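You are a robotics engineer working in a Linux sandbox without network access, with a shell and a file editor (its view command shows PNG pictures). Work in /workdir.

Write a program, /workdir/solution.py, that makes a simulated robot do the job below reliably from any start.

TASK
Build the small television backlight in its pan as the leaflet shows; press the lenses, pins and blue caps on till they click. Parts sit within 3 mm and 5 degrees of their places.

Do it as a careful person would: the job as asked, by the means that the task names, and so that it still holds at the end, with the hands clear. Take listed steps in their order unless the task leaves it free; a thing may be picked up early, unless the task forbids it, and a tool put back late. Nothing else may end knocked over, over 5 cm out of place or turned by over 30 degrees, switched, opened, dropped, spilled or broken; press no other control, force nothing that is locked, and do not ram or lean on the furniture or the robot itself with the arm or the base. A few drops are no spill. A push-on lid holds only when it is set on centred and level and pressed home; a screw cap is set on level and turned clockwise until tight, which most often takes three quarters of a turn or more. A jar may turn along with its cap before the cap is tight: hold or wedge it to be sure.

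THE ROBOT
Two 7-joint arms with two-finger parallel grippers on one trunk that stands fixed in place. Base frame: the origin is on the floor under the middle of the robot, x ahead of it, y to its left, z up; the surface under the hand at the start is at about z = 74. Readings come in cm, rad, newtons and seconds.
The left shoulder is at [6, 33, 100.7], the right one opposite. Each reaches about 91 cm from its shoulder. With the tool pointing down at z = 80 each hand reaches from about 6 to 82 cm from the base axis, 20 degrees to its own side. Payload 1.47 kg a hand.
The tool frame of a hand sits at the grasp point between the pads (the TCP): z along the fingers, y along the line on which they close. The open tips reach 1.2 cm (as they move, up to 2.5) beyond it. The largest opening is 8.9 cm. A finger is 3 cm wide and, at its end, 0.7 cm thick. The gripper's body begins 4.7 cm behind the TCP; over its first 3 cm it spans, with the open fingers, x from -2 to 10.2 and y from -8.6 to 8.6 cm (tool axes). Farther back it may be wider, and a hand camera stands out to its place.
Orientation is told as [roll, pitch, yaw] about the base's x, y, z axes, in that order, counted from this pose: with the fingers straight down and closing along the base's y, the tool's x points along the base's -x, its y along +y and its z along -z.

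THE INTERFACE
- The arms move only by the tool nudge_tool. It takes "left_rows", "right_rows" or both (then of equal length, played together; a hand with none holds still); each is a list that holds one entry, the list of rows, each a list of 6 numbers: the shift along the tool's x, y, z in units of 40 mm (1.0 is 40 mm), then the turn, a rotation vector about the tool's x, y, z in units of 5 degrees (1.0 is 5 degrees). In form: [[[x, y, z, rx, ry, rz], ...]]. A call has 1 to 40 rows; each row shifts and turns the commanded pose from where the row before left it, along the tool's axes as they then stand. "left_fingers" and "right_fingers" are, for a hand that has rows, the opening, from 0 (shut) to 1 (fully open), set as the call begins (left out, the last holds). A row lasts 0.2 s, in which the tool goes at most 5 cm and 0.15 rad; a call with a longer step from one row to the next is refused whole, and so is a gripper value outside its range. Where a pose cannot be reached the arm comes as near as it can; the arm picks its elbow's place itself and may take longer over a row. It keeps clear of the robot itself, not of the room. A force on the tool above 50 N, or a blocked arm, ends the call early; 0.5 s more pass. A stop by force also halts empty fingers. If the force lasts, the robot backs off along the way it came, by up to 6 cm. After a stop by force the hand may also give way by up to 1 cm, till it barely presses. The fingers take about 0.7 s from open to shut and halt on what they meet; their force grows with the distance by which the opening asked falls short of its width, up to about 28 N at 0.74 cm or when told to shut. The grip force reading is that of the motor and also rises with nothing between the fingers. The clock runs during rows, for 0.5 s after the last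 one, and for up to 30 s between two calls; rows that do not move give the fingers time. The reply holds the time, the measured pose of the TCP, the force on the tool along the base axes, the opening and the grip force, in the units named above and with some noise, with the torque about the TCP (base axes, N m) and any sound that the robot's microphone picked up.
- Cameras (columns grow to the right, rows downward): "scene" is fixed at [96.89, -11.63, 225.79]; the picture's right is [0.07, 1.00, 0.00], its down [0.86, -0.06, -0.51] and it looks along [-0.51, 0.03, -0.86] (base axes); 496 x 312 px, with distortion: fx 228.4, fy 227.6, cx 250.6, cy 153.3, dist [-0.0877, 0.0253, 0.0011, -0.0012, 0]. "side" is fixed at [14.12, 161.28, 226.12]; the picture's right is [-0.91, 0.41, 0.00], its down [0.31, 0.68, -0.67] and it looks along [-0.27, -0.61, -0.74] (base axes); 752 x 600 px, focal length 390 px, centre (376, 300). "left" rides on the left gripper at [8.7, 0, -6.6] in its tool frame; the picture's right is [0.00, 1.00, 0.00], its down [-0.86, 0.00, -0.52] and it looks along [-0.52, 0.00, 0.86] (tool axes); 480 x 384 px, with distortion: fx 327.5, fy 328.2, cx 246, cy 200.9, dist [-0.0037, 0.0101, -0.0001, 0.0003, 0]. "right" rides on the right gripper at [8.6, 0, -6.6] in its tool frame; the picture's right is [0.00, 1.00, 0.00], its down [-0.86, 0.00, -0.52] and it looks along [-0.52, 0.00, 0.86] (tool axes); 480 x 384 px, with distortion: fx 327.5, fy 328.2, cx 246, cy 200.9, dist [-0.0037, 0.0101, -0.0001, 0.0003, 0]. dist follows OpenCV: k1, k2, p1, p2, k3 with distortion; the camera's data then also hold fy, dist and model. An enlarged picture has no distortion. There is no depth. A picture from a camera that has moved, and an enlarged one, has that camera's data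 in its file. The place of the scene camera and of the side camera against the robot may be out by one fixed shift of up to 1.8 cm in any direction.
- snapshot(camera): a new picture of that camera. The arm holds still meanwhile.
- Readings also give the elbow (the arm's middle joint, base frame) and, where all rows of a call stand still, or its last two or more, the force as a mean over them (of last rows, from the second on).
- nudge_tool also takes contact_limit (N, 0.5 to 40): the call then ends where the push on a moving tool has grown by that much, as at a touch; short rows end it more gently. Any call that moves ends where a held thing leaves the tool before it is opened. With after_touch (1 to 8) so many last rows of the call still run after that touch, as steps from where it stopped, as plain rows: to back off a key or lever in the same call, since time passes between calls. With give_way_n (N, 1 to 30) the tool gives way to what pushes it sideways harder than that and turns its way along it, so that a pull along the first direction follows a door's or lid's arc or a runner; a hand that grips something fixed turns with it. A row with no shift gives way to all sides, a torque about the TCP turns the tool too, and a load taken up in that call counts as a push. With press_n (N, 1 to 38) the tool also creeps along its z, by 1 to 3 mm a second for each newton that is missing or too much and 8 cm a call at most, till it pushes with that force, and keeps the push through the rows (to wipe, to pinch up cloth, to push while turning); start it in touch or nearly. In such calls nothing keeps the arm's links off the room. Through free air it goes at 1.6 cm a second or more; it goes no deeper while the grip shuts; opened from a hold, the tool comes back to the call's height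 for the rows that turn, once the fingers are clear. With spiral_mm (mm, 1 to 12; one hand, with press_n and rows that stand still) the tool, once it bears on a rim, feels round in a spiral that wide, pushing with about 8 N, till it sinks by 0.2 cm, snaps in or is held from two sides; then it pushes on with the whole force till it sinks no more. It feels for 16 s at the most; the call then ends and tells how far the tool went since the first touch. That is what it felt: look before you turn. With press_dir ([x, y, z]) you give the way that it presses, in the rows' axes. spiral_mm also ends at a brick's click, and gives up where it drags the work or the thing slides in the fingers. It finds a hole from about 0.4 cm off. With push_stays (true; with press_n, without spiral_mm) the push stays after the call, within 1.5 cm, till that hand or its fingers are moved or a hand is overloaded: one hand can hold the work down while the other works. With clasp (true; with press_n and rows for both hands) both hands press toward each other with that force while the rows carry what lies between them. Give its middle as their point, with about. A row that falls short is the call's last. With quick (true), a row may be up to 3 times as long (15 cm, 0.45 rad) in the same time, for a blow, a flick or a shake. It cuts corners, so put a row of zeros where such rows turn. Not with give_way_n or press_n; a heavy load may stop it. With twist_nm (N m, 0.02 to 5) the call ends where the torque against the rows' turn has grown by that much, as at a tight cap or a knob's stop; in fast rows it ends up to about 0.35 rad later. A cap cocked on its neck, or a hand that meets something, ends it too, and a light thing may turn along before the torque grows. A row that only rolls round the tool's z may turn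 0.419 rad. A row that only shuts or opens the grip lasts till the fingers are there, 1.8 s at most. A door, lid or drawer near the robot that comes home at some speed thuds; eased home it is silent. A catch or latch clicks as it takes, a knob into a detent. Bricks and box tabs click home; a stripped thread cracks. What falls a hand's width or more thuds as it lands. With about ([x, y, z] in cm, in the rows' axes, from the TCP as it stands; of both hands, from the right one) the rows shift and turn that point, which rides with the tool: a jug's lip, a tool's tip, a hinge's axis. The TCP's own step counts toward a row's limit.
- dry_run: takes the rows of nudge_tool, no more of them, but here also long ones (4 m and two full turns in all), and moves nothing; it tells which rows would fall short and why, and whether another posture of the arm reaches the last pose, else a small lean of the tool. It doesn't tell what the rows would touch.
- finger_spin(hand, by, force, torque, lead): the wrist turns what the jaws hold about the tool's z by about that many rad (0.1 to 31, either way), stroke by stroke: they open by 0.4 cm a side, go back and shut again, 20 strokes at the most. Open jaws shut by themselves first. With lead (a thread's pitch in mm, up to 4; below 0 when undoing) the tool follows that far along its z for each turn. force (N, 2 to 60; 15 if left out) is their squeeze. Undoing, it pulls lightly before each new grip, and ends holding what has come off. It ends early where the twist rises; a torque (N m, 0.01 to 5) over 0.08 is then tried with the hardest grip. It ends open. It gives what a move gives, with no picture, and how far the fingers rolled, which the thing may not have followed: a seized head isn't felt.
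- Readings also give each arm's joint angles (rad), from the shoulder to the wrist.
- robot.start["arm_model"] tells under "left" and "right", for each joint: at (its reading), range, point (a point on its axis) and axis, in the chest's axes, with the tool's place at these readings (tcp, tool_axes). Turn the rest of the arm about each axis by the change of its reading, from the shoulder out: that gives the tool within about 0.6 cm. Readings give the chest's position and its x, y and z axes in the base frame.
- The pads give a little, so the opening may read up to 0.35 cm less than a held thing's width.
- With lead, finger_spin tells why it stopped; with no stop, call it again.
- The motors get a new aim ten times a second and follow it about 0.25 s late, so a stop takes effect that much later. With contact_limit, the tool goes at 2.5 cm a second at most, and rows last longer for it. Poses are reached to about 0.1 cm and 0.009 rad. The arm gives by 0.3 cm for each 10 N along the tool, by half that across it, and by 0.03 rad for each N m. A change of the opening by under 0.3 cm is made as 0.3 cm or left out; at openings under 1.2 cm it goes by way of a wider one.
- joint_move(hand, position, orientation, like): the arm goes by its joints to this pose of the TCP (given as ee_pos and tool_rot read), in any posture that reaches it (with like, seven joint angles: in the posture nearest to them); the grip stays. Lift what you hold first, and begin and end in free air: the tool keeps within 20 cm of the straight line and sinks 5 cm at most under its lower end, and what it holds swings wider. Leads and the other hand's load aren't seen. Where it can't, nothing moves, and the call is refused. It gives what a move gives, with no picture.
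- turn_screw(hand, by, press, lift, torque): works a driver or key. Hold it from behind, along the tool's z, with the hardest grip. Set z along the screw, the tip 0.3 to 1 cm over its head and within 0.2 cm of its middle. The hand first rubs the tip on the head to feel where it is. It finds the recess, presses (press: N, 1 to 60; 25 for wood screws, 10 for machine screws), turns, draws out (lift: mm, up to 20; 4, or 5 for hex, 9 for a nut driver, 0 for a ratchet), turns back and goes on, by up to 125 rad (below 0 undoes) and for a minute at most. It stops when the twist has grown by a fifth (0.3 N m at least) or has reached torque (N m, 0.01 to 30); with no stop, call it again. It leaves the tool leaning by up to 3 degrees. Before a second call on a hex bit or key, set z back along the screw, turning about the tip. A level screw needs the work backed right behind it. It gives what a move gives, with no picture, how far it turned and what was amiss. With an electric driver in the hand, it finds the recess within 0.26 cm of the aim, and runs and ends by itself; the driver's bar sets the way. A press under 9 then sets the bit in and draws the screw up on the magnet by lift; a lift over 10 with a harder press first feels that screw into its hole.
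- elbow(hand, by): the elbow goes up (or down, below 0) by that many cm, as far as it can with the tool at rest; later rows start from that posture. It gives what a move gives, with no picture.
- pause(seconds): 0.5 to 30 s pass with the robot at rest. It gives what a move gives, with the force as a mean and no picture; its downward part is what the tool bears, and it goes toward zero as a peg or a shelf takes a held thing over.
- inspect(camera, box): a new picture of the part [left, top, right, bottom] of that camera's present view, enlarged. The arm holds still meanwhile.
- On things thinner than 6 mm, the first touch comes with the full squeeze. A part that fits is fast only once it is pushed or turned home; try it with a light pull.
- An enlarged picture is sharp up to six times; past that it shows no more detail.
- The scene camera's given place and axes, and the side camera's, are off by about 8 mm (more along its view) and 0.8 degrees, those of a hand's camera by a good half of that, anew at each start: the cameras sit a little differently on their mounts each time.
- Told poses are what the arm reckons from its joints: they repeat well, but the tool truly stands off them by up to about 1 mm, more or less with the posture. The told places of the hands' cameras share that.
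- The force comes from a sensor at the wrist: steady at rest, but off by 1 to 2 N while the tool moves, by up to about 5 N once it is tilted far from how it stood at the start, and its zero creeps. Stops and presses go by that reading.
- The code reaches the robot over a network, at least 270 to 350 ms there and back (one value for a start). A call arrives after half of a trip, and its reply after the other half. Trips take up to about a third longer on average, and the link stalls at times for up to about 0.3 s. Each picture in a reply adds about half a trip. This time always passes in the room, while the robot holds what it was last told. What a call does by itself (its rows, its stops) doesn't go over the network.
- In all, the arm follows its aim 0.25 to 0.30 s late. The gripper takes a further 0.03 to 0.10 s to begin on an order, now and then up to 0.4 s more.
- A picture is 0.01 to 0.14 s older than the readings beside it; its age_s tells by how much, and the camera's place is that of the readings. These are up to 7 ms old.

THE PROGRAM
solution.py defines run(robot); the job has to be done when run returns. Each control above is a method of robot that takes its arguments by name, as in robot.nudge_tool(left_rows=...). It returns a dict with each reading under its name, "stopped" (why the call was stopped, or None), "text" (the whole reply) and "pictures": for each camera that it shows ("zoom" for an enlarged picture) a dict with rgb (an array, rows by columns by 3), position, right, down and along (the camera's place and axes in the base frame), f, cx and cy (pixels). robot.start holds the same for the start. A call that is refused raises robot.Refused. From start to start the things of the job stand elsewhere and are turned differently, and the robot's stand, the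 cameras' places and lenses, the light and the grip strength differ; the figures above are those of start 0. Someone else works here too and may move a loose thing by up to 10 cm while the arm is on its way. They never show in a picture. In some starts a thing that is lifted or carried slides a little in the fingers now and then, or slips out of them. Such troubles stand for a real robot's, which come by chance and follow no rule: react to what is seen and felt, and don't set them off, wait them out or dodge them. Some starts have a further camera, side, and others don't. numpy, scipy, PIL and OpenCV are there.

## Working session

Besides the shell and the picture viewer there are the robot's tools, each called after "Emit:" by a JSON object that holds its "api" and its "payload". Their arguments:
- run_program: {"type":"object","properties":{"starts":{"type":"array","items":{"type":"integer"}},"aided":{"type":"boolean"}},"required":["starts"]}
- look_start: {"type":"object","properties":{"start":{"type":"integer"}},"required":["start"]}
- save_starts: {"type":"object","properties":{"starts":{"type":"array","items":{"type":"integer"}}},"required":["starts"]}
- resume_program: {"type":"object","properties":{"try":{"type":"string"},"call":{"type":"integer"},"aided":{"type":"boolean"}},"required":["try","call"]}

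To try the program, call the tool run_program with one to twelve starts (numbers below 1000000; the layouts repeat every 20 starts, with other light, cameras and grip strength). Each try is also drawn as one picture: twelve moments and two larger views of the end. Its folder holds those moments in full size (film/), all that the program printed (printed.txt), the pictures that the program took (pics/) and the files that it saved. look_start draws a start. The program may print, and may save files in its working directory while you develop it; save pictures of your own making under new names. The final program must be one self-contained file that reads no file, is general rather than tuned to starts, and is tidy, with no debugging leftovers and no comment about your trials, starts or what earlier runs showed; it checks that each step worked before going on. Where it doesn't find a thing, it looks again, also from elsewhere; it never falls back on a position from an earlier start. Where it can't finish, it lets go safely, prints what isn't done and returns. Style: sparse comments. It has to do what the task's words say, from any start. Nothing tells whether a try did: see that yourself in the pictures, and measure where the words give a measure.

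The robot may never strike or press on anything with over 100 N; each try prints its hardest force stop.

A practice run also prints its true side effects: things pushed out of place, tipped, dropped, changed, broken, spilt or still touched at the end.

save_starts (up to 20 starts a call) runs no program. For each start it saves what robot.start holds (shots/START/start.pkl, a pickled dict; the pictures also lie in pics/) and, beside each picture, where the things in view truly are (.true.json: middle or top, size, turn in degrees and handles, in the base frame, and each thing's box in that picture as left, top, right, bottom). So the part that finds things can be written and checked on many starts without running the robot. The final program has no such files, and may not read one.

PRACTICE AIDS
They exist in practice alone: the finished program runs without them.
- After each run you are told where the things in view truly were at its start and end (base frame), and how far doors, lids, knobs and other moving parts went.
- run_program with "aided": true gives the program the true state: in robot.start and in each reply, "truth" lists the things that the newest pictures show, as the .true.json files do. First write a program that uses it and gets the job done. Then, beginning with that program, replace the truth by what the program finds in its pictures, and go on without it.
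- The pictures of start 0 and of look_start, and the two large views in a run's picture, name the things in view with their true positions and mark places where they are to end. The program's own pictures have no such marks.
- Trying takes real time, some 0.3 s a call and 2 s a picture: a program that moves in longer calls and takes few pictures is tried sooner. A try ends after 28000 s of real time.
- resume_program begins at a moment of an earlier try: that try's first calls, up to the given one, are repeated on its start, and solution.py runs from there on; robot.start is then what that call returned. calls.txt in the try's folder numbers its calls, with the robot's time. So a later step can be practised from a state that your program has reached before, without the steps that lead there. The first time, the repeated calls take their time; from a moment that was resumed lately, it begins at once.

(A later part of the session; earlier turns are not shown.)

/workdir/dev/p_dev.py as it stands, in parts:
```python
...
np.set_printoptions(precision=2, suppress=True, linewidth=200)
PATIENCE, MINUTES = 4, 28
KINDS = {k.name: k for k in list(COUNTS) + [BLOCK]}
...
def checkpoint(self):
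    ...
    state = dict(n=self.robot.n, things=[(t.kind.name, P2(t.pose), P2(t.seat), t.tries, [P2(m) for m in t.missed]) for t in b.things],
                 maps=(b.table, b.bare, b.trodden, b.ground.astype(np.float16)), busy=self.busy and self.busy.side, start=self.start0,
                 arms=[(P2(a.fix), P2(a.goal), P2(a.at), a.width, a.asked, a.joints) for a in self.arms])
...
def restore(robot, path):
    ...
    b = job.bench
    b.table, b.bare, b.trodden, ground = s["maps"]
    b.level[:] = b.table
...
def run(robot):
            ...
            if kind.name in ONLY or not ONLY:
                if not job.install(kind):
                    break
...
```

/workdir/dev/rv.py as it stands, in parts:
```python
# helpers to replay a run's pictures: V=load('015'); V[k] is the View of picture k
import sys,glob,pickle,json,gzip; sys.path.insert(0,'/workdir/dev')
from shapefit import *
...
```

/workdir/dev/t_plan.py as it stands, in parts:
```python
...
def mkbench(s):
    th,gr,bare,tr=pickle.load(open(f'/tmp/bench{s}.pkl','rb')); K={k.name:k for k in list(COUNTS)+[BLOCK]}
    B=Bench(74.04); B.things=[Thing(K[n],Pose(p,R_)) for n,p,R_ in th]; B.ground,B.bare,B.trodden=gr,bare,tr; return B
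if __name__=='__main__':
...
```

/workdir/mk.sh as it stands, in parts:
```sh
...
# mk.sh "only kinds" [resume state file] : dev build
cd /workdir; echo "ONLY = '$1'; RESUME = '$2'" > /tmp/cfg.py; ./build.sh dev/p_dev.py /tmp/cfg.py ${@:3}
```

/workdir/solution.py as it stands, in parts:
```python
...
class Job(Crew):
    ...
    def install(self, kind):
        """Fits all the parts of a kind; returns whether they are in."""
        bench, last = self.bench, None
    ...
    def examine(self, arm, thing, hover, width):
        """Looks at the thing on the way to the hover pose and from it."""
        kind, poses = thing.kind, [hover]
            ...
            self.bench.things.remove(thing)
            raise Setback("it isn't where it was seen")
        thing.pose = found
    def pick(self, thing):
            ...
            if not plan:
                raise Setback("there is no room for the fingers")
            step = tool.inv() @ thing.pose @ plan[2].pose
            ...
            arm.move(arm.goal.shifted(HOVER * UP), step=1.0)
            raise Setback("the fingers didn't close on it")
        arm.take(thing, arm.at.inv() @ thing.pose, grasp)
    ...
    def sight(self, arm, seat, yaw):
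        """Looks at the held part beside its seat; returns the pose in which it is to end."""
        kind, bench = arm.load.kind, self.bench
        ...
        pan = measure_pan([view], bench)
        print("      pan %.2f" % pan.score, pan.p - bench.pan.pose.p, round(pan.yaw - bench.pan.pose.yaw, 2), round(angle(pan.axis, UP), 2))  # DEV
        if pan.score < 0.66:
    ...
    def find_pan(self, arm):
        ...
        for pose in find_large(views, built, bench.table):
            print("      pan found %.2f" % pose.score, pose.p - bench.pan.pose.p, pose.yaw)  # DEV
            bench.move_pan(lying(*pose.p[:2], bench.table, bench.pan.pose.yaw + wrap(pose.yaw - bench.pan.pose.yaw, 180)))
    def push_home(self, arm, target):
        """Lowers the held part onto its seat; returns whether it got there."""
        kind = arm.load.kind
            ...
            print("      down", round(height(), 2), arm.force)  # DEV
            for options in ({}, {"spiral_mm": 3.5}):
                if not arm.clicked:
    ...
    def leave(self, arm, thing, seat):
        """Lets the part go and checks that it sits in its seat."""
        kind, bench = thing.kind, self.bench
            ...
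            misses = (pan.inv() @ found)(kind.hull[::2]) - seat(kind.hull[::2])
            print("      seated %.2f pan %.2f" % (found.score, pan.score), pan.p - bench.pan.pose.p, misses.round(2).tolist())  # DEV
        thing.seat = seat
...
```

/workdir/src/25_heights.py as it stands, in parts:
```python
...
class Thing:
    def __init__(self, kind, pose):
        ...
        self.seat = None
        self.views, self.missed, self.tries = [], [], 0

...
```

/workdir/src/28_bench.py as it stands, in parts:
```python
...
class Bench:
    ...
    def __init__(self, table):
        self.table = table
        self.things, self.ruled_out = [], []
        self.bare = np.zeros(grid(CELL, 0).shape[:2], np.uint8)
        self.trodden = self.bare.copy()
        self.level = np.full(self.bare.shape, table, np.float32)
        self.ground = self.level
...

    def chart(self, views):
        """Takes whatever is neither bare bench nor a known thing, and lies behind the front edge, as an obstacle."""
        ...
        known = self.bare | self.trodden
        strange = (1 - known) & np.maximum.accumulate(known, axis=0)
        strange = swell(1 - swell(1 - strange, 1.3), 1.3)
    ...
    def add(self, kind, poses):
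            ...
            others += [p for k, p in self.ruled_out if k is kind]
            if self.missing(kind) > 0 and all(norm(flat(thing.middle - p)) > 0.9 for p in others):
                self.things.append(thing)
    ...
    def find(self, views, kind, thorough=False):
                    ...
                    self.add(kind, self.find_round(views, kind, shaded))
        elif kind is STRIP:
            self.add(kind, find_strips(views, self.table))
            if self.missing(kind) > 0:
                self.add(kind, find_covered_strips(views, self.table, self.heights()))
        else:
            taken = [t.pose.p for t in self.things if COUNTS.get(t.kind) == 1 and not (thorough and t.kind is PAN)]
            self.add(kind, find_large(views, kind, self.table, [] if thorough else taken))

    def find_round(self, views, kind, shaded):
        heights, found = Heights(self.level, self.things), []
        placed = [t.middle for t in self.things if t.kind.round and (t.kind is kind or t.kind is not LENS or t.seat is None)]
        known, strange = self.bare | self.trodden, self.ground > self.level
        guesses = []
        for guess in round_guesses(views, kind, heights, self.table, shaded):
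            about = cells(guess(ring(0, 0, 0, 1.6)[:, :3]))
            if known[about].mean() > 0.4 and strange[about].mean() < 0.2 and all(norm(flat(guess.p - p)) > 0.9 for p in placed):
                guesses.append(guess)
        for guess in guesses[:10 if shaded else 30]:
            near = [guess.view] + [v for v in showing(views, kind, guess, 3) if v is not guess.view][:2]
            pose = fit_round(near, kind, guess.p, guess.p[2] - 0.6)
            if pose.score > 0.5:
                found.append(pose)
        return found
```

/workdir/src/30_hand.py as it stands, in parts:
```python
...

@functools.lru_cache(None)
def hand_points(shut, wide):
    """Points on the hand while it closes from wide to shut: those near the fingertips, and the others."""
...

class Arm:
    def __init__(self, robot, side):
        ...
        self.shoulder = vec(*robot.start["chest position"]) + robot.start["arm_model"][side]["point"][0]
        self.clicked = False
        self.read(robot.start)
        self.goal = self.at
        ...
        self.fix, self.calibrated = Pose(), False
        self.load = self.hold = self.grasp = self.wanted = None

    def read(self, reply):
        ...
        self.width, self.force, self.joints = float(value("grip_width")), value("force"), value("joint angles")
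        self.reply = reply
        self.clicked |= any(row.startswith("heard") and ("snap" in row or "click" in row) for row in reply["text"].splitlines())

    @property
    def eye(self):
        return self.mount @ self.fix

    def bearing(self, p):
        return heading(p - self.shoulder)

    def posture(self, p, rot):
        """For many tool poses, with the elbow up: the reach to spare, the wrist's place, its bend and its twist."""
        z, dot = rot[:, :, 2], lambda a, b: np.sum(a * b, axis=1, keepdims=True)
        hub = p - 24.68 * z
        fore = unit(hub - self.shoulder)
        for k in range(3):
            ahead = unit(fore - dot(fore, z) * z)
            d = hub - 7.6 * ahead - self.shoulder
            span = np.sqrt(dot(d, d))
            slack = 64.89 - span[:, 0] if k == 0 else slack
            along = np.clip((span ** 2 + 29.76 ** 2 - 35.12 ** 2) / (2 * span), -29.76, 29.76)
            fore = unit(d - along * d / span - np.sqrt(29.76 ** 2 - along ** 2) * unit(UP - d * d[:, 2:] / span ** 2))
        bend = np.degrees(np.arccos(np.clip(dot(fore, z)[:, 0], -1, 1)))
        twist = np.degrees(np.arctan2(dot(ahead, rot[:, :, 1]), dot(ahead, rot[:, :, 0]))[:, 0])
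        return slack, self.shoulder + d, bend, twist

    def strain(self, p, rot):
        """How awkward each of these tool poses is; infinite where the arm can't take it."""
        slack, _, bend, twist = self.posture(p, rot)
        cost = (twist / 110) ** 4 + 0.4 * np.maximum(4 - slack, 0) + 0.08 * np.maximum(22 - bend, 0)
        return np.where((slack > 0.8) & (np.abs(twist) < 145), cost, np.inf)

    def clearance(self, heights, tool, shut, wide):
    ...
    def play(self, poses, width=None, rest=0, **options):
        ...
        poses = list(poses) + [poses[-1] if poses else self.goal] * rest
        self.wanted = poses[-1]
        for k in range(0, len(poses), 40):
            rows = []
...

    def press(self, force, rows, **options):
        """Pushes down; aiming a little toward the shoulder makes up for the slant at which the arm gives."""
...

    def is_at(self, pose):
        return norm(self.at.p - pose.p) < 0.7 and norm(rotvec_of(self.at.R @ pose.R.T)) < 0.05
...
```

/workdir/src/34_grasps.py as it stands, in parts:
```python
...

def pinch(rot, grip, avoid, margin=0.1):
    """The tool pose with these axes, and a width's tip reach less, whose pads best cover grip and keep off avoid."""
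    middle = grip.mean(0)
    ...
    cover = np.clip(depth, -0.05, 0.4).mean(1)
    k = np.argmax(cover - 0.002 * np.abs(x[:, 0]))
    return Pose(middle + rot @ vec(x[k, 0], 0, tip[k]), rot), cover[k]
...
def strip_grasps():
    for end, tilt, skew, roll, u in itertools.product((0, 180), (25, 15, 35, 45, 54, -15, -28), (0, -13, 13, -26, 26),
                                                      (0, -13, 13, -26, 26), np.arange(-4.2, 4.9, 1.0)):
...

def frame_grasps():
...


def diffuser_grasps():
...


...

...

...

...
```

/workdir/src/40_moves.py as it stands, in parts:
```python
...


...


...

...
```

View /workdir/out/m.png

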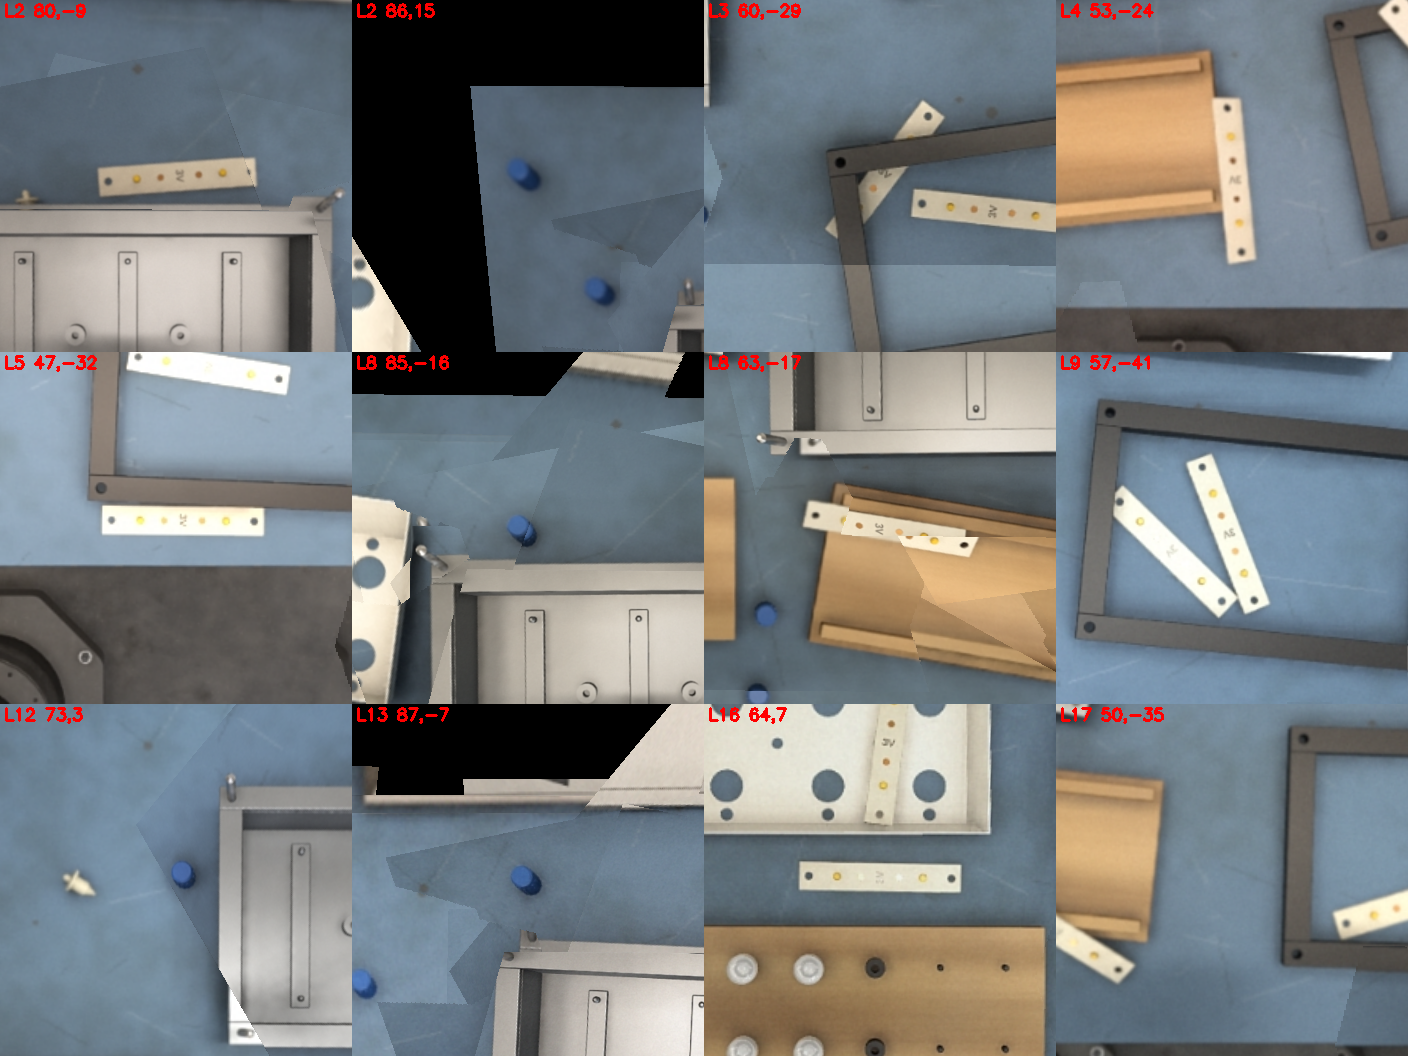

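```bash
cd /workdir; cp -r src /tmp/src_ctx4; python3 - <<'E'
import sys; sys.path.insert(0,'dev')
from ed import *

# ---- bench
cut('28',"        self.things, self.ruled_out = [], []","        self.level =","""        self.things, self.ruled_out = [], []
        self.bare, self.covered = np.zeros((2,) + grid(CELL, 0).shape[:2], np.uint8)
""")
cut('28',"    def chart(self, views):","        strange = (1 - known)",'''    @property
    def known(self):
        return self.bare | swell(self.covered, 1.2)

    @property
    def top(self):
        """Where there is bench to bear a thing."""
        return self.bare | (1 - swell(1 - swell(self.bare | self.covered, 1.0), 1.0)) & self.known

    def chart(self, views):
        """Takes whatever is neither bare bench nor a known thing, and lies behind the front edge, as an obstacle."""
        self.bare |= bare_bench(views, self.table)
        self.covered |= Heights(self.level, self.things).z > self.table
        known = self.known
''')
sub('28',"known, strange = self.bare | self.trodden, self.ground","known, strange = self.known, self.ground")
sub('28',"""            if self.missing(kind) > 0 and all(""","""            if kind is STRIP:
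                others += [t.pose((u, 0, 0)) for t in self.all(kind) if t.seat is not None
                           and abs(wrap(t.pose.yaw - pose.yaw, 180)) < 10 for u in np.arange(-6.0, 6.1)]
            if self.missing(kind) > 0 and all(""")

# ---- hand
sub('30',"        self.clicked = False\n        self.read","        self.clicked = self.dropped = False\n        self.read")
sub('30',"""        self.reply = reply
""","""        self.reply = reply
        self.dropped |= "left the tool" in (reply.get("stopped") or "")
""")
sub('30',"self.load = self.hold = self.grasp = self.wanted = None","self.load = self.hold = self.grasp = self.origin = None")
sub('30',"        self.wanted = poses[-1]\n","")
cut('30',"    def press(self","    def is_at",'''    @property
    def down(self):
        """The way to push for an upright force; its slant makes up for the one at which the arm gives."""
        return unit(-UP - 0.36 * unit(flat(self.at.p - self.shoulder)))

    def press(self, force, rows, poses=(), **options):
        self.play(poses, rest=rows, press_n=force, press_dir=(self.down @ self.goal.R).tolist(), **options)

    def rise(self, height, step=1.0):
        self.move(self.goal.shifted(height * UP), step=step)

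    def grip(self, width):
        self.play([], width=width, rest=3 + int(abs(width - self.width) / 2.5))

    def take(self, thing, grasp):
        self.load, self.hold, self.grasp = thing, self.at.inv() @ thing.pose, grasp
        self.origin, self.held_width, self.dropped = self.at, self.width, False

    def release(self, spare):
        self.load = None
        self.grip(self.width + spare)

    def check_load(self):
        if self.load and (self.dropped or self.width < min(self.held_width, self.grasp.width) - 0.45):
            thing, self.load = self.load, None
            thing.pose = self.at @ self.hold
            raise Lost(thing, "it slipped out of the fingers")

''')
sub('30',"class Arm:",'''class Setback(Exception):
    """A step didn't work; the part is taken up afresh."""


class Cramped(Setback):
    """The fingers can't get at the part as it lies."""


class Lost(Setback):
    """The part has to be looked for."""

    def __init__(self, thing, why):
        super().__init__(why)
        self.thing = thing


class Arm:''')

# ---- grasps
sub('34','''def pinch(rot, grip, avoid, margin=0.1):
    """The tool pose with these axes, and a width's tip reach less, whose pads best cover grip and keep off avoid."""''',
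'''def pinch(rot, grip, avoid, edge=0, margin=0.1):
    """The pose of the fingertips whose pads best cover grip and keep off avoid; edge moves them to one side."""''')
sub('34',"k = np.argmax(cover - 0.002 * np.abs(x[:, 0]))","k = np.argmax(cover - (0.5 if edge else 0.002) * np.abs(x[:, 0] - edge))")
sub('34',"cost = abs(tilt - 25) / 20 + abs(skew) / 6","cost = abs(tilt - 29) / 14 + abs(skew) / 6")
sub('34',"(25, 15, 35, 45, 54, -15, -28), (0, -13, 13, -26, 26),","(29, 22, 15, 37, 45, 54, -15, -28), (0, -13, 13, -26, 26),")
cut('34',"def frame_grasps","def reflector_grasps",'''def frame_grasps():
    """The best ones have a corner hole right under the camera."""
    places = [(u, -6.6, 0) for u in (0, -2.5, 2.5, -4.5, 4.5, -7, 7)] + [(10.6, v, 90) for v in (0, -2.5, 2.5)]
    for half, (u, v, way), end, tilt, roll in itertools.product((0, 180), places, (0, 180), (0, 12, 25, 38), (0, -12, 12)):
        pose = by_corner(vec(u, v, 0.2), aim(way + end, tilt, roll), tilt, 1.6)
        pose = pose.shifted(-1.3 * np.sign(tilt) * flat(pose.R[:, 0]))
        ahead = (6.6 if way else 10.6) - (v if way else u) * (-1 if end else 1)
        cost = tilt / 25 + abs(roll) / 3 + way / 30 + min(abs(ahead - 6.1) / 1.5, 3)
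        yield Grasp(cost, lying(0, 0, 0, half) @ pose, 1.6, 1.2, 0.1)


def diffuser_grasps():
    tab = np.array([(u, 0, 0.1) for u in np.arange(11.7, 13.3, 0.2)])
    avoid = np.array([(11.5, 0, z) for z in np.arange(-2, 0.3, 0.1)] + [(u, 0, -1.2) for u in np.arange(8, 18, 0.1)])
    for half, end, tilt, roll in itertools.product((0, 180), (0, 180), (0, 15, 30, 42), (0, -10, 10, -20, 20)):
        pose = pinch(aim(end, tilt, roll), tab, avoid)[0]
        yield Grasp(tilt / 25 + abs(roll) / 3 + end / 360, lying(0, 0, 0, half) @ behind_tips(pose, 2.4), 2.4, 1.2)
    for half, end, tilt, skew in itertools.product((0, 180), (0, 180), (30, 45), (-30, -15, 15, 30)):
        pose = by_corner(vec(12.6, 0, -0.5), aim(end + skew, tilt), tilt, 2.4)
        yield Grasp(abs(skew) / 5, lying(0, 0, 0, half) @ pose, 2.4, 1.6, use="shift")
    for half in (0, 180):
        yield Grasp(8, lying(0, 0, 0, half) @ by_corner(vec(11.6, 0, -0.2), aim(0, 8), 8, 2.4), 2.4, 1.2, 0.33)


''')
sub('34',"def round_pinch(kind, lean, tilt, skew, waist, use):","def round_pinch(kind, lean, tilt, skew, waist, use, edge):")
sub('34',"rot[:, 2]), np.vstack(avoid))","rot[:, 2]), np.vstack(avoid), edge)")
cut('34',"        tool, cover = round_pinch(","@functools.lru_cache(None)\ndef fixed_grasps",'''        for edge in (0, -1.1, 1.1):
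            tool, cover = round_pinch(kind, side * lean, tilt, skew, waist, use, edge)
            ways = [(1.0, 0), (0.5, 0)] + [(1.0, -14), (1.0, 14)] * (use == "shift" and not edge)
            for spare, roll in ways if cover > 0.08 else ():
                rolled = tool @ Pose((0, 0, 2.5), rot_x(roll)) @ Pose((0, 0, -2.5))
                yield Grasp(cost + 6 * (0.4 - cover) + abs(skew) / 8 + abs(roll) / 5 + waist + 0.7 / spare + abs(edge),
                            Pose(rot=pose.R.T @ stance) @ rolled, 2 * WAISTS[kind][0][waist][2], spare + abs(skew) / 25, 0.2, use)


''')
sub('34','''def plan_pick(arms, bench, thing, seats, present=None):
    """The easiest (cost, arm, grasp) for the thing, or None; present is an (arm, grasp) to keep near to."""
    kind, heights = thing.kind, bench.heights(thing)
    grasps = list(round_grasps(kind, thing.pose)) if kind.round else fixed_grasps(kind)
    if not grasps:
        return None
''','''def plan_pick(arms, heights, thing, pan, seats, present=None):
    """The easiest (cost, arm, grasp) for the thing, or None; present is an (arm, tool pose) to keep near to.

    Without seats the thing is only to be moved."""
    kind = thing.kind
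    grasps = list(round_grasps(kind, thing.pose)) if kind.round else fixed_grasps(kind)
    under = thing.pose(kind.underside)
    if not grasps or kind is STRIP and np.mean(heights.at(under) > under[:, 2] + 0.65) > 0.2:
        return None
''')
sub('34','''detour = {"fit": 0.0, "turn": 8.0, "shift": 16.0}''','''detour = {"fit": 0.0, "turn": 8.0, "shift": 16.0} if seats else {"fit": 0.0, "turn": 0.0, "shift": 2.0}''')
sub('34',"for k in np.argsort(costs)[:2500]:","for k in np.argsort(costs)[:4000]:")
sub('34','''            if grasp.use == "fit":
                key''','''            if grasp.use == "fit" and seats:
                key''')
sub('34',"plan_seat(arm, heights, bench.pan.pose, kind, grasp.pose.inv()","plan_seat(arm, heights, pan, kind, grasp.pose.inv()")
cut('34',"def plan_rest(",None,'''def plan_rest(arm, helper, bench, spared):
    """The tool pose at which to set the load down, well away from the spared things and handy for the helper."""
    kind, hold, heights = arm.load.kind, arm.hold, bench.heights(arm.load)
    taken = (heights.z > bench.table + 0.01) | swell((Heights(bench.level, spared).z > bench.table).astype(np.uint8), 2.5)
    room = cv2.distanceTransform(bench.top & (1 - taken), cv2.DIST_L2, 5) * CELL
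    spots = grid(1.5, 0.0).reshape(-1, 3)
    spots = spots[(room[cells(spots)] > 2.0) & (np.linalg.norm(spots - flat(helper.shoulder), axis=1) < 76)]
    _, tilt, roll = attitude(arm.origin.R if kind.round else hold.R.T)
    stances = [(0.0, tilt, roll)]
    if arm.grasp.use == "turn":
        lean = lambda t: angle(aim(0, t) @ hold.axis, UP)
        stances = [(0.1 * abs(lean(t) - rest), t, 0) for t in range(30, STROKE + 5, 3) for rest, low, high in RESTS[kind]
                   if low <= lean(t) <= high and rest < lean(tilt) - 25] + [(20.0, tilt, roll)]
    rots = [(cost, aim(az, t, r)) for cost, t, r in stances for az in range(0, 360, 15)]
    away = np.degrees(np.arctan2(*(spots - helper.shoulder)[:, 1::-1].T))
    far = np.linalg.norm(spots - flat(helper.shoulder), axis=1)
    handy = 0.3 * np.maximum(np.abs(far - 56) - 7, 0) + 0.02 * np.linalg.norm(spots - flat(arm.goal.p), axis=1)
    p, rot, costs = [], [], []
    for cost, r in rots:
        part = Pose(r @ hold.p, r @ hold.R)
        points = part(kind.solid[::len(kind.solid) // (40 if kind.round else 300) + 1]) - flat(part(kind.middle))
        least = room[cells(spots[:, None] + points)].min(1)
        own = cost + handy + np.where(least > 0.4, 0.8 * np.maximum(3.5 - least, 0) ** 2, np.inf)
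        if kind.round and 20 < angle(part.axis, UP) < 160:
            own += 0.06 * np.maximum(np.abs(wrap(heading(part.axis) - away)) - 80, 0)
        p.append(spots - flat(part(kind.middle)) + (bench.table - part(kind.underside)[:, 2].min()) * UP)
        rot.append(np.broadcast_to(r, (len(spots), 3, 3)))
        costs.append(own)
    p, rot, costs = np.vstack(p), np.vstack(rot), np.concatenate(costs)
    costs += arm.strain(p, rot)
    for k in np.argsort(costs)[:3000]:
        if np.isfinite(costs[k]) and arm.clearance(heights, Pose(p[k], rot[k]), arm.width, arm.width + 1.2) > -0.35:
            return Pose(p[k], rot[k])
    return arm.origin


def plan_slide(arms, heights, pose, shift):
    """An (arm, tool pose) from which the shut fingertips can drag a strip by the shift, or None."""
    options = [(arm, by_corner(pose((u, 0, 0.16)), aim(arm.bearing(pose.p) + turned, tilt), tilt, 0.0))
               for u in (0, -1.2, 1.2, -4, 4) for tilt in (20, 12, 32, 45) for turned in (0, -35, 35, -70, 70) for arm in arms]
    for arm, tool in options:
        way = [tool.shifted(t * shift) for t in np.linspace(0, 1, 2 + int(norm(shift)))]
        if arm.strain(*stack(way)).max() < 2 and all(arm.clearance(heights, p, 0.0, 0.0) > 0.05 for p in way):
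            return arm, tool
    return None


def plan_drag(arms, bench, thing, seats):
    """The (arm, tool pose, shift) that drags a strip to where it is the easiest to take, or None."""
    heights, top, best = bench.heights(thing), bench.top, (np.inf, None)
    under = thing.pose(slab(4.9, 0.7, 0.0)[::17])
    for distance, way in itertools.product((2.0, 4.0, 7.0, 11.0, 16.0), range(0, 360, 30)):
        shift = rot_z(thing.pose.yaw + way) @ EX * distance
        swept = np.vstack([under + t * shift for t in np.linspace(0.8 / distance, 1, int(2 * distance))])
        if 0.4 * distance < best[0] - 2 and top[cells(swept)].all() and np.all(heights.at(swept) < swept[:, 2] + 0.1):
            plan = plan_pick(arms, heights, Thing(STRIP, thing.pose.shifted(shift)), bench.pan.pose, seats)
            cost = plan[0] + 0.4 * distance + 4 / distance if plan else np.inf
            slide = cost < best[0] and plan_slide(arms, heights, thing.pose, shift)
            best = (cost, (*slide, shift)) if slide else best
    return best[1]
''')

# ---- moves
cut('40',"class Setback","SWEEPS =","")
cut('40',"    def rest_pose","    def overview",'''    def rest_pose(self, arm):
        return Pose((55, 58 * arm.sign, self.bench.table + 21), aim(20 * arm.sign, 15))

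    def park(self):
        arm, self.busy = self.busy, None
        if arm and not self.cross(arm, self.rest_pose(arm)):
            self.untangle(arm)

    def untangle(self, arm):
        """Brings the joints back to the middle of their range, by way of a pose with the upper arm upright."""
        rest = self.rest_pose(arm)
        self.cross(arm, rest.shifted(vec(-6, -3 * arm.sign, 1)), margin=4.0)
        arm.rise(max(0.0, self.bench.table + 18 - arm.goal.p[2]), 2.0)
        try:
            arm.unwind(rest)
        except self.robot.Refused:
            print(f"the {arm.side} arm keeps its posture")

    def cross(self, arm, goal, width=None, margin=1.6):
        """Takes the hand and its load up, across and down, clear of everything; returns whether it got there."""
        heights = self.bench.heights(arm.load)
        wide = max(arm.width, width or 0)
        near, far = hand_points(round(wide, 1), round(wide, 1))
        gaps = []
        for pose in [arm.goal] + arm.path(arm.goal, goal, 2.0):
            gaps += [heights.gap(pose(near[::3]), True), heights.gap(pose(far), True)]
            if arm.load:
                gaps.append(heights.gap((pose @ arm.hold)(arm.load.kind.underside), True))
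        lift = max(0.0, margin - min(gaps)) * UP
        start = arm.goal.shifted(lift)
        if wide > arm.width + 3 and gaps[0] < 4:
            arm.move(start.shifted(2 * UP), step=2.0)
        rise = arm.path(arm.goal, start, 1.5) + [start] if start.p[2] > arm.goal.p[2] + 0.2 else []
        arm.play(rise + arm.path(start, goal.shifted(lift), 3.0 if arm.load else 4.5), width=width)
        arm.check_load()
        if norm(flat(arm.at.p - goal.p)) > 1.5 or norm(rotvec_of(arm.at.R @ goal.R.T)) > 0.15:
            return False
        if norm(arm.goal.p - goal.p) > 0.01:
            arm.move(goal, step=1.5)
            arm.check_load()
        return arm.is_at(goal)

    def travel(self, arm, goal, width=None):
        if self.busy is not arm:
            self.park()
        self.busy = arm
        if goal.p[2] < self.bench.table + 15 and (abs(arm.joints[2]) > 1.9 or abs(arm.joints[4]) > 2.4) and not arm.load:
            print("      untangle", arm.joints)  # DEV
            self.untangle(arm)
        if not self.cross(arm, goal, width):
            print("      fell short", arm.at.p - goal.p, arm.joints)  # DEV
            self.untangle(arm)
            if not self.cross(arm, goal, width, 2.5):
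                raise Setback("the arm can't get there")

''')
sub('40',"""            try:
                self.travel(arm, pose, OPEN)
            except Setback:
                pass
""","""            if self.busy is not arm:
                self.park()
            self.busy = arm
            if not self.cross(arm, pose, OPEN) and norm(arm.at.p - pose.p) > 5:
                self.untangle(arm)
                self.cross(arm, pose, OPEN)
""")
sub('40',"            arm.unwind(self.rest_pose(arm))\n        bench, views","            arm.unwind(Pose((44, 47 * arm.sign, self.bench.table + 24), aim(0, 25)))\n        bench, views")

# ---- measure
cut('42',"    if kind is STRIP:\n        starts","def aim_strip",'''    if kind is STRIP:
        starts = [pose] + [Pose(pose.p + dz * UP, aim_strip(pose) @ rot_x(roll)) for dz in (-0.6, 0, 0.6) for roll in (-25, 0, 25)]
        found = max((fit(views, kind.shape, start, (0.3, 0.3, 0.3, 7, 7, 2), (0.6, 0.3, 0.15, 0.08), 300) for start in starts),
                    key=lambda f: f.score)
        print("      strip", round(found.score, 2), lit(views, found), found.p, angle(found.axis, UP))  # DEV
        found = levelled(views, kind, found, heights)
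        return found if found.score > 0.55 - 0.15 * lit(views, found) else None
    found = fit(views, kind.shape, pose, (0.5, 0.5, 0.1, 0.5, 0.5, 2), (1.0, 0.4, 0.15, 0.1))
    print("      large", round(found.score, 2), found.p, angle(found.axis, UP))  # DEV
    found = levelled(views, kind, found, heights)
    return found if found.score > 0.45 else None


def levelled(views, kind, pose, heights):
    """The pose lying level on what is under it, if that suits the views about as well."""
    bases = set(np.percentile(heights.at(pose(kind.underside)), (30, 60, 94), method="nearest"))
    fits = [fit(views, kind.shape, lying(*pose.p[:2], z, pose.yaw), (0.2, 0.2, 0, 0, 0, 1), (0.5, 0.2, 0.08), 300)
            for z in bases if abs(z - pose.p[2]) < 0.7]
    best = max(fits, key=lambda f: f.score, default=pose)
    print("      level", round(best.score, 2), best.p)  # DEV
    return best if best.score > pose.score - 0.08 else pose


''')
sub('42',"return Shape(loop(oblong(11.27, 7.27), RIM), moved(DIFFUSER.shape.rows, fitted(DIFFUSER)[0].seat))","return Shape(moved(DIFFUSER.shape.rows, fitted(DIFFUSER)[0].seat))")
E
cat > src/44_job.py <<'E'
HOVER = 3.5
STEPS = (STRIP, LENS, REFLECTOR, PIN, DIFFUSER, FRAME, CAP)
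TIME_LIMIT = 3000.0


class Job(Crew):
    def free_seats(self, kind):
        taken = [t.seat.p for t in self.bench.all(kind) if t.seat is not None]
        return [seat for seat in SEATS[kind][0] if all(norm(flat(seat.p - p)) > 1 for p in taken)]

    def plan(self, thing, seats, present=None, heights=None):
        return plan_pick(self.arms, heights or self.bench.heights(thing), thing, self.bench.pan.pose, seats, present)

    def install(self, kind):
        """Fits all the parts of a kind; returns whether they are in."""
        bench = self.bench
        for _ in range(8 + 5 * COUNTS[kind]):
            if not self.free_seats(kind) or max(arm.reply["time"] for arm in self.arms) > TIME_LIMIT:
                break
            if not bench.loose(kind) and not self.search(kind):
                break
            thing = min(bench.loose(kind), key=lambda t: t.tries - 0.5 * t.pose.p[2] + 0.002 * norm(t.pose.p - bench.pan.pose.p))
            if thing.cramped:
                self.attempt(self.make_room, thing)
            self.attempt(self.fit_part, thing)
            self.checkpoint()  # DEV
        return not self.free_seats(kind)

    def attempt(self, step, thing):
        """Does a step with the thing; after a setback the hands are emptied and a lost part is looked for."""
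        try:
            if thing in self.bench.things:
                step(thing)
        except Setback as setback:
            print(f"{thing.kind.name}: {setback}")
            thing.tries += 1
            thing.cramped = isinstance(setback, Cramped)
            if isinstance(setback, Lost):
                self.bench.things.remove(setback.thing)
                self.search(setback.thing.kind, setback.thing.middle)
            elif self.busy and self.busy.load:
                self.attempt(self.put_back, self.busy.load)

    def fit_part(self, thing):
        """Takes the thing and fits it, or sets it down where it can be taken better."""
        kind, bench = thing.kind, self.bench
        arm = self.pick(thing, self.free_seats(kind))
        self.feel(arm)
        for _ in range(4 * (arm.grasp.use != "turn")):
            choice = plan_seat(arm, bench.heights(thing), bench.pan.pose, kind, arm.hold, arm.width, self.free_seats(kind))
            if not choice:
                break
            if self.push_home(arm, self.sight(arm, *choice[1:])):
                return self.leave(arm, choice[1] @ lying(0, 0, 0, choice[2]))
            arm.rise(2.0, 0.5)
            self.feel(arm)
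        self.set_down(arm)

    def move_aside(self, thing, spared=()):
        arm = self.pick(thing, [])
        self.feel(arm)
        self.set_down(arm, spared)

    def make_room(self, thing):
        """Moves away a loose part that is in the way, or else drags the thing out of its corner."""
        bench, seats = self.bench, self.free_seats(thing.kind)
        thing.cramped = False
        if self.plan(thing, seats):
            return
        apart = lambda other: np.linalg.norm(other.pose(other.kind.underside) - thing.middle, axis=1).min()
        others = [t for kind in (STRIP, PIN, CAP, FRAME, REFLECTOR) for t in bench.loose(kind) if t is not thing and apart(t) < 8]
        for other in sorted(others, key=apart):
            if self.plan(thing, seats, heights=bench.heights(thing, other)) and self.plan(other, []):
                return self.move_aside(other, [thing])
        drag = thing.kind is STRIP and plan_drag(self.arms, bench, thing, seats)
        if drag:
            arm, tool, shift = drag
            print("   drag", arm.side, tool.p, attitude(tool.R), shift)  # DEV
            self.travel(arm, tool.shifted(HOVER * UP), 0.0)
            arm.lower(HOVER - 0.6, 0.5, 4.0) or arm.lower(1.0, 0.09, 2.0)
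            arm.press(4.0, 4)
            arm.press(4.0, 1, arm.path(arm.goal, arm.goal.shifted(shift), 0.4))
            arm.rise(HOVER, 0.7)
            thing.pose = thing.pose.shifted(shift)

    def clear_rim(self):
        """Moves the caps that the diffuser and the frame would put out of reach."""
        bench = self.bench
        while bench.missing(CAP) > 0 and self.search(CAP):
            pass
        for _ in range(3):
            for cap in bench.loose(CAP):
                later = Heights(bench.ground, [t for t in bench.things if t is not cap and t.kind not in (DIFFUSER, FRAME)] + self.covers())
                beyond = np.abs(bench.pan.pose.inv()(cap.middle)[:2]) - (11.3, 7.3)
                if beyond.max() < 2.5 or not self.plan(cap, [], heights=later):
                    self.attempt(self.move_aside, cap)

    def covers(self):
        return [Thing(kind, self.bench.pan.pose @ SEATS[kind][0][0]) for kind in (DIFFUSER, FRAME)]

    def examine(self, arm, thing, hover, width):
        """Looks at the thing on the way to the hover pose and from it."""
        kind, poses = thing.kind, [hover]
        if not thing.views and kind in (STRIP, PIN, CAP) or kind is LENS and thing.tries:
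            aside = unit(flat(hover.R[:, 1])) * np.sign(hover.R[:, 1] @ (arm.shoulder - hover.p))
            poses.insert(0, hover.shifted(5.5 * aside + 2 * UP))
        heights = self.bench.heights()
        for pose in poses:
            self.travel(arm, pose.shifted(max(0.0, 0.8 - arm.clearance(heights, pose, width, width)) * UP), width)
            thing.views = thing.views[-2:] + [arm.picture(thing.pose(kind.hull), 1.3)]
        found = remeasure(thing, self.bench.heights(thing))
        if found is None:
            raise Lost(thing, "it isn't where it was seen")
        thing.pose = found

    def approach(self, thing, seats):
        """Looks closely at the thing till it is clear how to take it; returns the arm and the grasp."""
        plan, thing.views = self.plan(thing, seats), []
        for _ in range(4):
            if plan:
                arm, tool, width = plan[1], thing.pose @ plan[2].pose, plan[2].wide
            else:
                arm, width = self.nearest(thing.middle), 4.0
                tool = by_corner(thing.middle + 2 * UP, aim(arm.bearing(thing.middle), 42), 42, width)
            self.examine(arm, thing, tool.shifted(HOVER * UP), width)
            plan = self.plan(thing, seats, (arm, tool))
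            if not plan:
                raise Cramped("there is no room for the fingers")
            step = tool.inv() @ thing.pose @ plan[2].pose
            if plan[1] is arm and norm(step.p) < 3.2 and norm(rotvec_of(step.R)) < 0.45:
                break
        print("   pick", thing.kind.name, plan[1].side, plan[2].use, round(plan[0], 1), (thing.pose @ plan[2].pose).p.round(1), attitude((thing.pose @ plan[2].pose).R).round())  # DEV
        return plan[1:]

    def pick(self, thing, seats):
        """Takes the thing; returns the arm that has it."""
        arm, grasp = self.approach(thing, seats)
        tool, tips = thing.pose @ grasp.pose, vec(0, 0, 2.5)
        thing.missed.append(tool)
        self.travel(arm, tool.shifted(HOVER * UP), grasp.wide)
        short = lambda: arm.at(tips)[2] - tool(tips)[2]
        touched = arm.lower(HOVER - 0.7, 0.5, 4.0)
        if not touched:
            arm.settle(tool.shifted(0.7 * UP), tips[None], 0.12)
            thin = grasp.give > 0.3
            touched = arm.lower(short() + 0.15 * thin, 0.09, 2.0)
            if thin and touched:
                arm.play([arm.goal.shifted(0.25 * arm.down)])
        if short() < grasp.give + 0.25:
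            if touched:
                arm.grip(grasp.width - 0.1)
            arm.grip(0)
        print("      short %.2f %s width %.2f" % (short(), touched, arm.width), arm.force)  # DEV
        if abs(arm.width - grasp.width) > 0.45 + 0.5 * (grasp.use == "shift") * (arm.width > grasp.width) or arm.asked:
            arm.grip(max(grasp.wide, arm.width + 0.4))
            arm.rise(HOVER)
            raise Setback("the fingers didn't close on it")
        arm.take(thing, grasp)
        arm.rise(2.0, 0.5)
        return arm

    def feel(self, arm, points=()):
        """Looks at how the load sits in the fingers; returns the view, which also shows the points."""
        arm.check_load()
        kind = arm.load.kind
        view = arm.picture(np.vstack([(arm.at @ arm.hold)(kind.hull), *points]), 0.9)
        arm.hold = measure_hold(view, kind, arm.hold)
        return view

    def sight(self, arm, seat, yaw):
        """Looks at the held part beside its seat; returns the pose in which it is to end."""
        kind, bench = arm.load.kind, self.bench
        for second in (False, True):
            target = bench.pan.pose @ seat @ lying(0, 0, 0, yaw)
            tool = target @ arm.hold.inv()
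            back = unit(flat(tool.R[:, 1]) if kind in (STRIP, FRAME) else -flat(tool.R[:, 0]))
            back *= np.sign(back @ (arm.shoulder - tool.p)) if kind in (STRIP, FRAME) else 1
            self.travel(arm, tool.shifted((SEATS[kind][1] + 2.2) * UP + 2.0 * back))
            close = self.feel(arm, [target(kind.hull)])
            view = arm.picture() if kind.round or kind is STRIP else close
            for v in (view, close):
                shroud(v, kind, arm.at @ arm.hold)
            pan = measure_pan([view], bench)
            print("      pan %.2f" % pan.score, pan.p - bench.pan.pose.p, round(pan.yaw - bench.pan.pose.yaw, 2), round(angle(pan.axis, UP), 2))  # DEV
            near = norm(pan.p - bench.pan.pose.p) < 0.4
            if pan.score > (0.4 if second else 0.6 if near else 0.7):
                bench.move_pan(pan)
                break
            if not second:
                self.find_pan(arm)
        target = measure_seat(close, bench, kind, bench.pan.pose @ seat) @ lying(0, 0, 0, yaw)
        bench.move_pan(lying(*bench.pan.pose.p[:2], bench.table, bench.pan.pose.yaw))
        now = arm.goal.R @ arm.hold.R
        return Pose(target.p, upright(now[:, 2]).T @ now if kind.round else rot_z(target.yaw))

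    def find_pan(self, arm):
        bench = self.bench
        built = Kind(PAN.name, landmarks(bench), [PAN.hull], RIM)
        views = []
        for distance, aside in ((28, 0), (34, 7)):
            self.cross(arm, arm.facing(bench.pan.pose.p + aside * EY, 0, 28, distance, -8))
            views.append(arm.picture())
            if arm.load:
                shroud(views[-1], arm.load.kind, arm.at @ arm.hold)
        for pose in find_large(views, built, bench.table):
            print("      pan found %.2f" % pose.score, pose.p - bench.pan.pose.p, pose.yaw)  # DEV
            bench.move_pan(lying(*pose.p[:2], bench.table, bench.pan.pose.yaw + wrap(pose.yaw - bench.pan.pose.yaw, 180)))

    def push_home(self, arm, target):
        """Lowers the held part onto its seat; returns whether it got there."""
        kind = arm.load.kind
        entry, drop = SEATS[kind][1:3]
        above = target.shifted((entry + 0.3) * UP) @ arm.hold.inv()
        arm.move(above.shifted(1.0 * UP), above, step=1.0)
        arm.settle(above, arm.hold(kind.hull), 0.06 if kind.round else 0.09)
        arm.check_load()
        print("      aim", attitude(above.R).round(), arm.at(arm.hold.p) - above(arm.hold.p), np.degrees(rotvec_of(arm.at.R @ above.R.T)))  # DEV
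        height = lambda: arm.at(arm.hold.p)[2] - target.p[2]
        arm.clicked = False
        if kind.round:
            arm.lower(height() + 0.2, 0.1, 3.0)
            print("      down", round(height(), 2))  # DEV
            for options in ({}, {"spiral_mm": 3.5}):
                if not arm.clicked:
                    arm.press(30, 5, **options)
                    print("      press", arm.force, arm.clicked, arm.at(arm.hold.p) - target.p)  # DEV
                    arm.press(1.5, 4)
            return arm.clicked
        if kind is not REFLECTOR:
            arm.lower(0.85, 0.04, 5.0, 0.1)
            print("      sway", round(height(), 2), arm.force)  # DEV
        arm.lower(height() + 0.2, 0.12, 4.0)
        print("      down", round(height(), 2), arm.force)  # DEV
        return height() < drop + 0.2

    def leave(self, arm, seat):
        """Lets the part go and checks that it sits in its seat."""
        thing, kind, bench = arm.load, arm.load.kind, self.bench
        arm.release(SEATS[kind][3])
        arm.rise(HOVER)
        thing.pose = bench.pan.pose @ seat
        if not kind.round:
            if kind is not STRIP:
                self.cross(arm, arm.facing(thing.pose.p, 0, 28, 26, -3))
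            view = arm.picture(thing.pose(kind.hull), 3.5)
            found = fit([view], kind.shape, thing.pose, (0.3, 0.3, 0.1, 1, 1, 1.5), (0.8, 0.4, 0.2, 0.1))
            shroud(view, kind, found)
            pan = measure_pan([view], bench)
            pan = pan if pan.score > 0.6 and kind in (STRIP, REFLECTOR) else bench.pan.pose
            misses = (pan.inv() @ found)(kind.hull[::2]) - seat(kind.hull[::2])
            print("      seated %.2f pan %.2f" % (found.score, getattr(pan, "score", 0)), misses.round(2).tolist())  # DEV
            if found.score < 0.4:
                raise Lost(thing, "it isn't in its place")
            if np.abs(misses[:, :2]).max() > 0.45:
                thing.pose = found
                raise Setback("it doesn't sit right")
        thing.seat = seat

    def set_down(self, arm, spared=()):
        bench = self.bench
        tool = plan_rest(arm, self.nearest(bench.pan.pose.p), bench, [*spared, *self.covers()])
        print("   set down", tool.p, attitude(tool.R), angle((tool @ arm.hold).axis, UP))  # DEV
        self.travel(arm, tool.shifted(2.0 * UP))
        arm.load.missed = []
        self.let_go(arm, 2.0)

    def put_back(self, thing):
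        arm = self.busy
        back = self.cross(arm, arm.origin.shifted(2.0 * UP), margin=3.0)
        self.let_go(arm, 2.0 if back else arm.at.p[2] - self.bench.table)

    def let_go(self, arm, depth):
        """Lowers the load till it rests, and leaves it there."""
        arm.lower(depth - 0.5, 0.4, 4.0) or arm.lower(1.0, 0.06, 1.5)
        arm.load.pose = arm.at @ arm.hold
        arm.release(1.0)
        arm.rise(HOVER, 0.7)

    def build(self):
        """Does the steps in their order; returns the kinds that are not all in."""
        self.survey()
        for k, kind in enumerate(STEPS):
            if kind is DIFFUSER:
                self.clear_rim()
            if not self.bench.all(PAN) or not self.install(kind):
                return STEPS[k:]
        return ()


def run(robot):
    job = Job(robot)
    undone = job.build()
    job.park()
    print("Not done: " + ", ".join(kind.name for kind in undone) if undone else "The backlight is built.")
E
python3 - <<'E'
import sys; sys.path.insert(0,'/workdir/dev')
from ed import *
sub('25',"self.views, self.missed, self.tries = [], [], 0","self.views, self.missed, self.tries, self.cramped = [], [], 0, False")
sub('42',"def measure_hold(",'''def shroud(view, kind, pose):
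    """Leaves out of the view what the part hides."""
    bars = [((-11.4, v - 0.8), (11.4, v + 0.8)) for v in (-6.6, 6.6)] + [((u - 0.8, -7.4), (u + 0.8, 7.4)) for u in (-10.6, 10.6)]
    plates = [((-11.1, -7.1), (11.1, 7.1)), ((-13.3, -1.2), (13.3, 1.2))]
    low, high = kind.hull.min(0), kind.hull.max(0)
    for a, b in {FRAME: bars, DIFFUSER: plates}.get(kind, [(low[:2], high[:2])]):
        points = pose(box_points(vec(*a, low[2]), vec(*b, high[2]), 1.0))
        ahead = points[(points - view.pose.p) @ view.pose.axis > 1.0]
        if len(ahead):
            view.cover(ahead)


def measure_hold(''')
cut('40',"    def search(self",None,'''    def search(self, kind, about=None):
        """Looks for parts of this kind, first about a point and then all over the bench; returns whether any turned up."""
        bench, views, known = self.bench, [], len(self.bench.all(kind))
        nearby = [] if about is None else [[(np.clip(about[0] + dx, 44, 84), about[1] + dy) for dx, dy in ((-5, 6), (5, 0), (-5, -6))]]
        for sweep in nearby + SWEEPS:
            fresh = self.overview(sweep)
            views = fresh if len(views) < 5 else views + fresh
            bench.find(views, kind, True)
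            print("   search", kind.name, [(t.pose.p.round(1), round(t.pose.score, 2)) for t in bench.all(kind)[known:]])  # DEV
            if len(bench.all(kind)) > known:
                bench.chart(fresh)
                return True
        return False
''')
sub('dev/p_dev.py',"b.bare, b.trodden, b.ground","b.bare, b.covered, b.ground")
sub('dev/p_dev.py',"b.table, b.bare, b.trodden, ground","b.table, b.bare, b.covered, ground")
sub('dev/p_dev.py',"                if not job.install(kind):","                if kind is DIFFUSER and job.free_seats(kind):\n                    job.clear_rim()\n                if not job.install(kind):")
sub('dev/p_dev.py',"PATIENCE, MINUTES = 4, 28","PATIENCE, MINUTES = 6, 38")
sub('dev/p_dev.py',"+ 800:","+ 1100:")
sub('dev/t_bench.py',"B.trodden","B.covered")
sub('dev/t_plan.py',"B.trodden=gr,bare,tr","B.covered=gr,bare,tr")
E
cd dev; (python3 t_bench.py 20 21 22 23 24 25 26 27 28 29 > /tmp/b1.txt 2>&1 &  python3 t_bench.py 30 31 32 33 34 35 36 37 38 39 > /tmp/b2.txt 2>&1; wait); cat /tmp/b1.txt /tmp/b2.txt | cut -c1-220
```

```text
20 [1.9, 1.6, 2.1, 1.7, 2.1, 1.6, 2.4, 0.7, 4.5, 1.1] missing {} [0.97, 0.81, 0.38] [75.39, 75.35]
21 [1.8, 1.5, 1.5, 1.7, 1.5, 1.8, 2.8, 0.6, 4.0, 1.1] missing {} [0.94, 0.8, 0.78] [75.36, 75.34]
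22 [1.9, 1.4, 1.3, 2.2, 1.7, 1.0, 2.3, 0.5, 2.8, 0.5] missing {'pin': 1, 'cap': 1} [0.93, 0.88, 0.88] [75.3, 75.33]
23 [1.8, 1.4, 1.4, 1.6, 1.8, 1.3, 5.2, 0.6, 5.1, 1.4] missing {} [0.93, 0.92, 0.94] [75.32, 75.28]
24 [2.9, 1.8, 1.3, 2.6, 2.0, 1.6, 2.3, 0.7, 4.1, 1.6] missing {} [0.92, 0.89, 0.8] [75.37, 75.32]
25 [2.1, 1.9, 1.3, 1.8, 1.5, 1.4, 2.6, 0.4, 5.5, 2.0] missing {} [0.94, 0.91, 0.71] [75.36, 75.34]
26 [2.5, 1.3, 1.4, 1.8, 1.7, 1.1, 2.5, 0.5, 4.5, 2.1] missing {} [0.97, 0.95, 0.94] [75.33, 75.37]
27 [1.8, 1.6, 1.0, 1.2, 1.3, 0.9, 2.2, 0.6, 3.5, 1.3] missing {'cap': 1} [0.9, 0.89, 0.84] [75.47, 75.47]
28 [2.3, 2.0, 2.1, 1.3, 2.0, 1.2, 2.7, 0.5, 2.3, 1.1] missing {} [0.88, 0.86, 0.77] [75.35, 75.31]
29 [1.9, 1.7, 1.5, 1.8, 1.8, 1.3, 3.7, 0.5, 4.7, 0.9] missing {'pin': 1} [0.95, 0.94, 0.86] [75.31, 75.31]
30 [3.1, 1.9, 1.2, 1.7, 1.5, 1.6, 2.2, 0.4, 3.2, 1.1] missing {'cap': 1} [0.93, 0.92, 0.9] [75.36, 75.36]
31 [1.8, 1.6, 2.0, 2.1, 1.6, 2.4, 3.3, 0.5, 2.2, 1.2] missing {} [0.91, 0.8, 0.67] [75.38, 75.38]
32 [2.2, 1.9, 1.1, 1.5, 1.4, 1.0, 3.3, 0.6, 3.3, 1.4] missing {} [0.92, 0.9, 0.89] [75.31, 75.27]
33 [3.1, 1.6, 2.0, 2.2, 1.5, 1.2, 3.0, 0.6, 4.7, 1.0] missing {'cap': 1} [0.95, 0.92, 0.89] [75.47, 75.43]
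34 [3.1, 1.9, 1.8, 1.8, 1.8, 1.0, 3.0, 0.5, 2.8, 1.2] missing {} [0.91, 0.9, 0.88] [75.3, 75.45]
35 [2.4, 1.7, 1.3, 1.3, 2.5, 1.2, 2.9, 0.6, 1.2, 1.4] missing {} [0.94, 0.94, 0.91] [75.4, 75.39]
36 [2.0, 1.4, 1.2, 1.1, 1.2, 1.8, 4.0, 0.9, 4.0, 1.6] missing {} [0.95, 0.82, 0.55] [75.34, 75.27]
37 [1.8, 1.2, 1.4, 1.8, 1.9, 1.7, 2.9, 0.7, 3.6, 1.3] missing {} [0.91, 0.83, 0.5] [75.35, 75.52]
38 [2.3, 1.4, 1.2, 1.8, 1.5, 2.3, 3.2, 0.6, 5.2, 1.4] missing {'pin': 1} [0.96, 0.78, 0.67] [75.31, 75.3]
39 [1.4, 1.6, 1.6, 1.7, 1.3, 1.8, 2.6, 0.5, 1.7, 1.9] missing {'cap': 1} [0.95, 0.92, 0.81] [75.49, 75.46]
```

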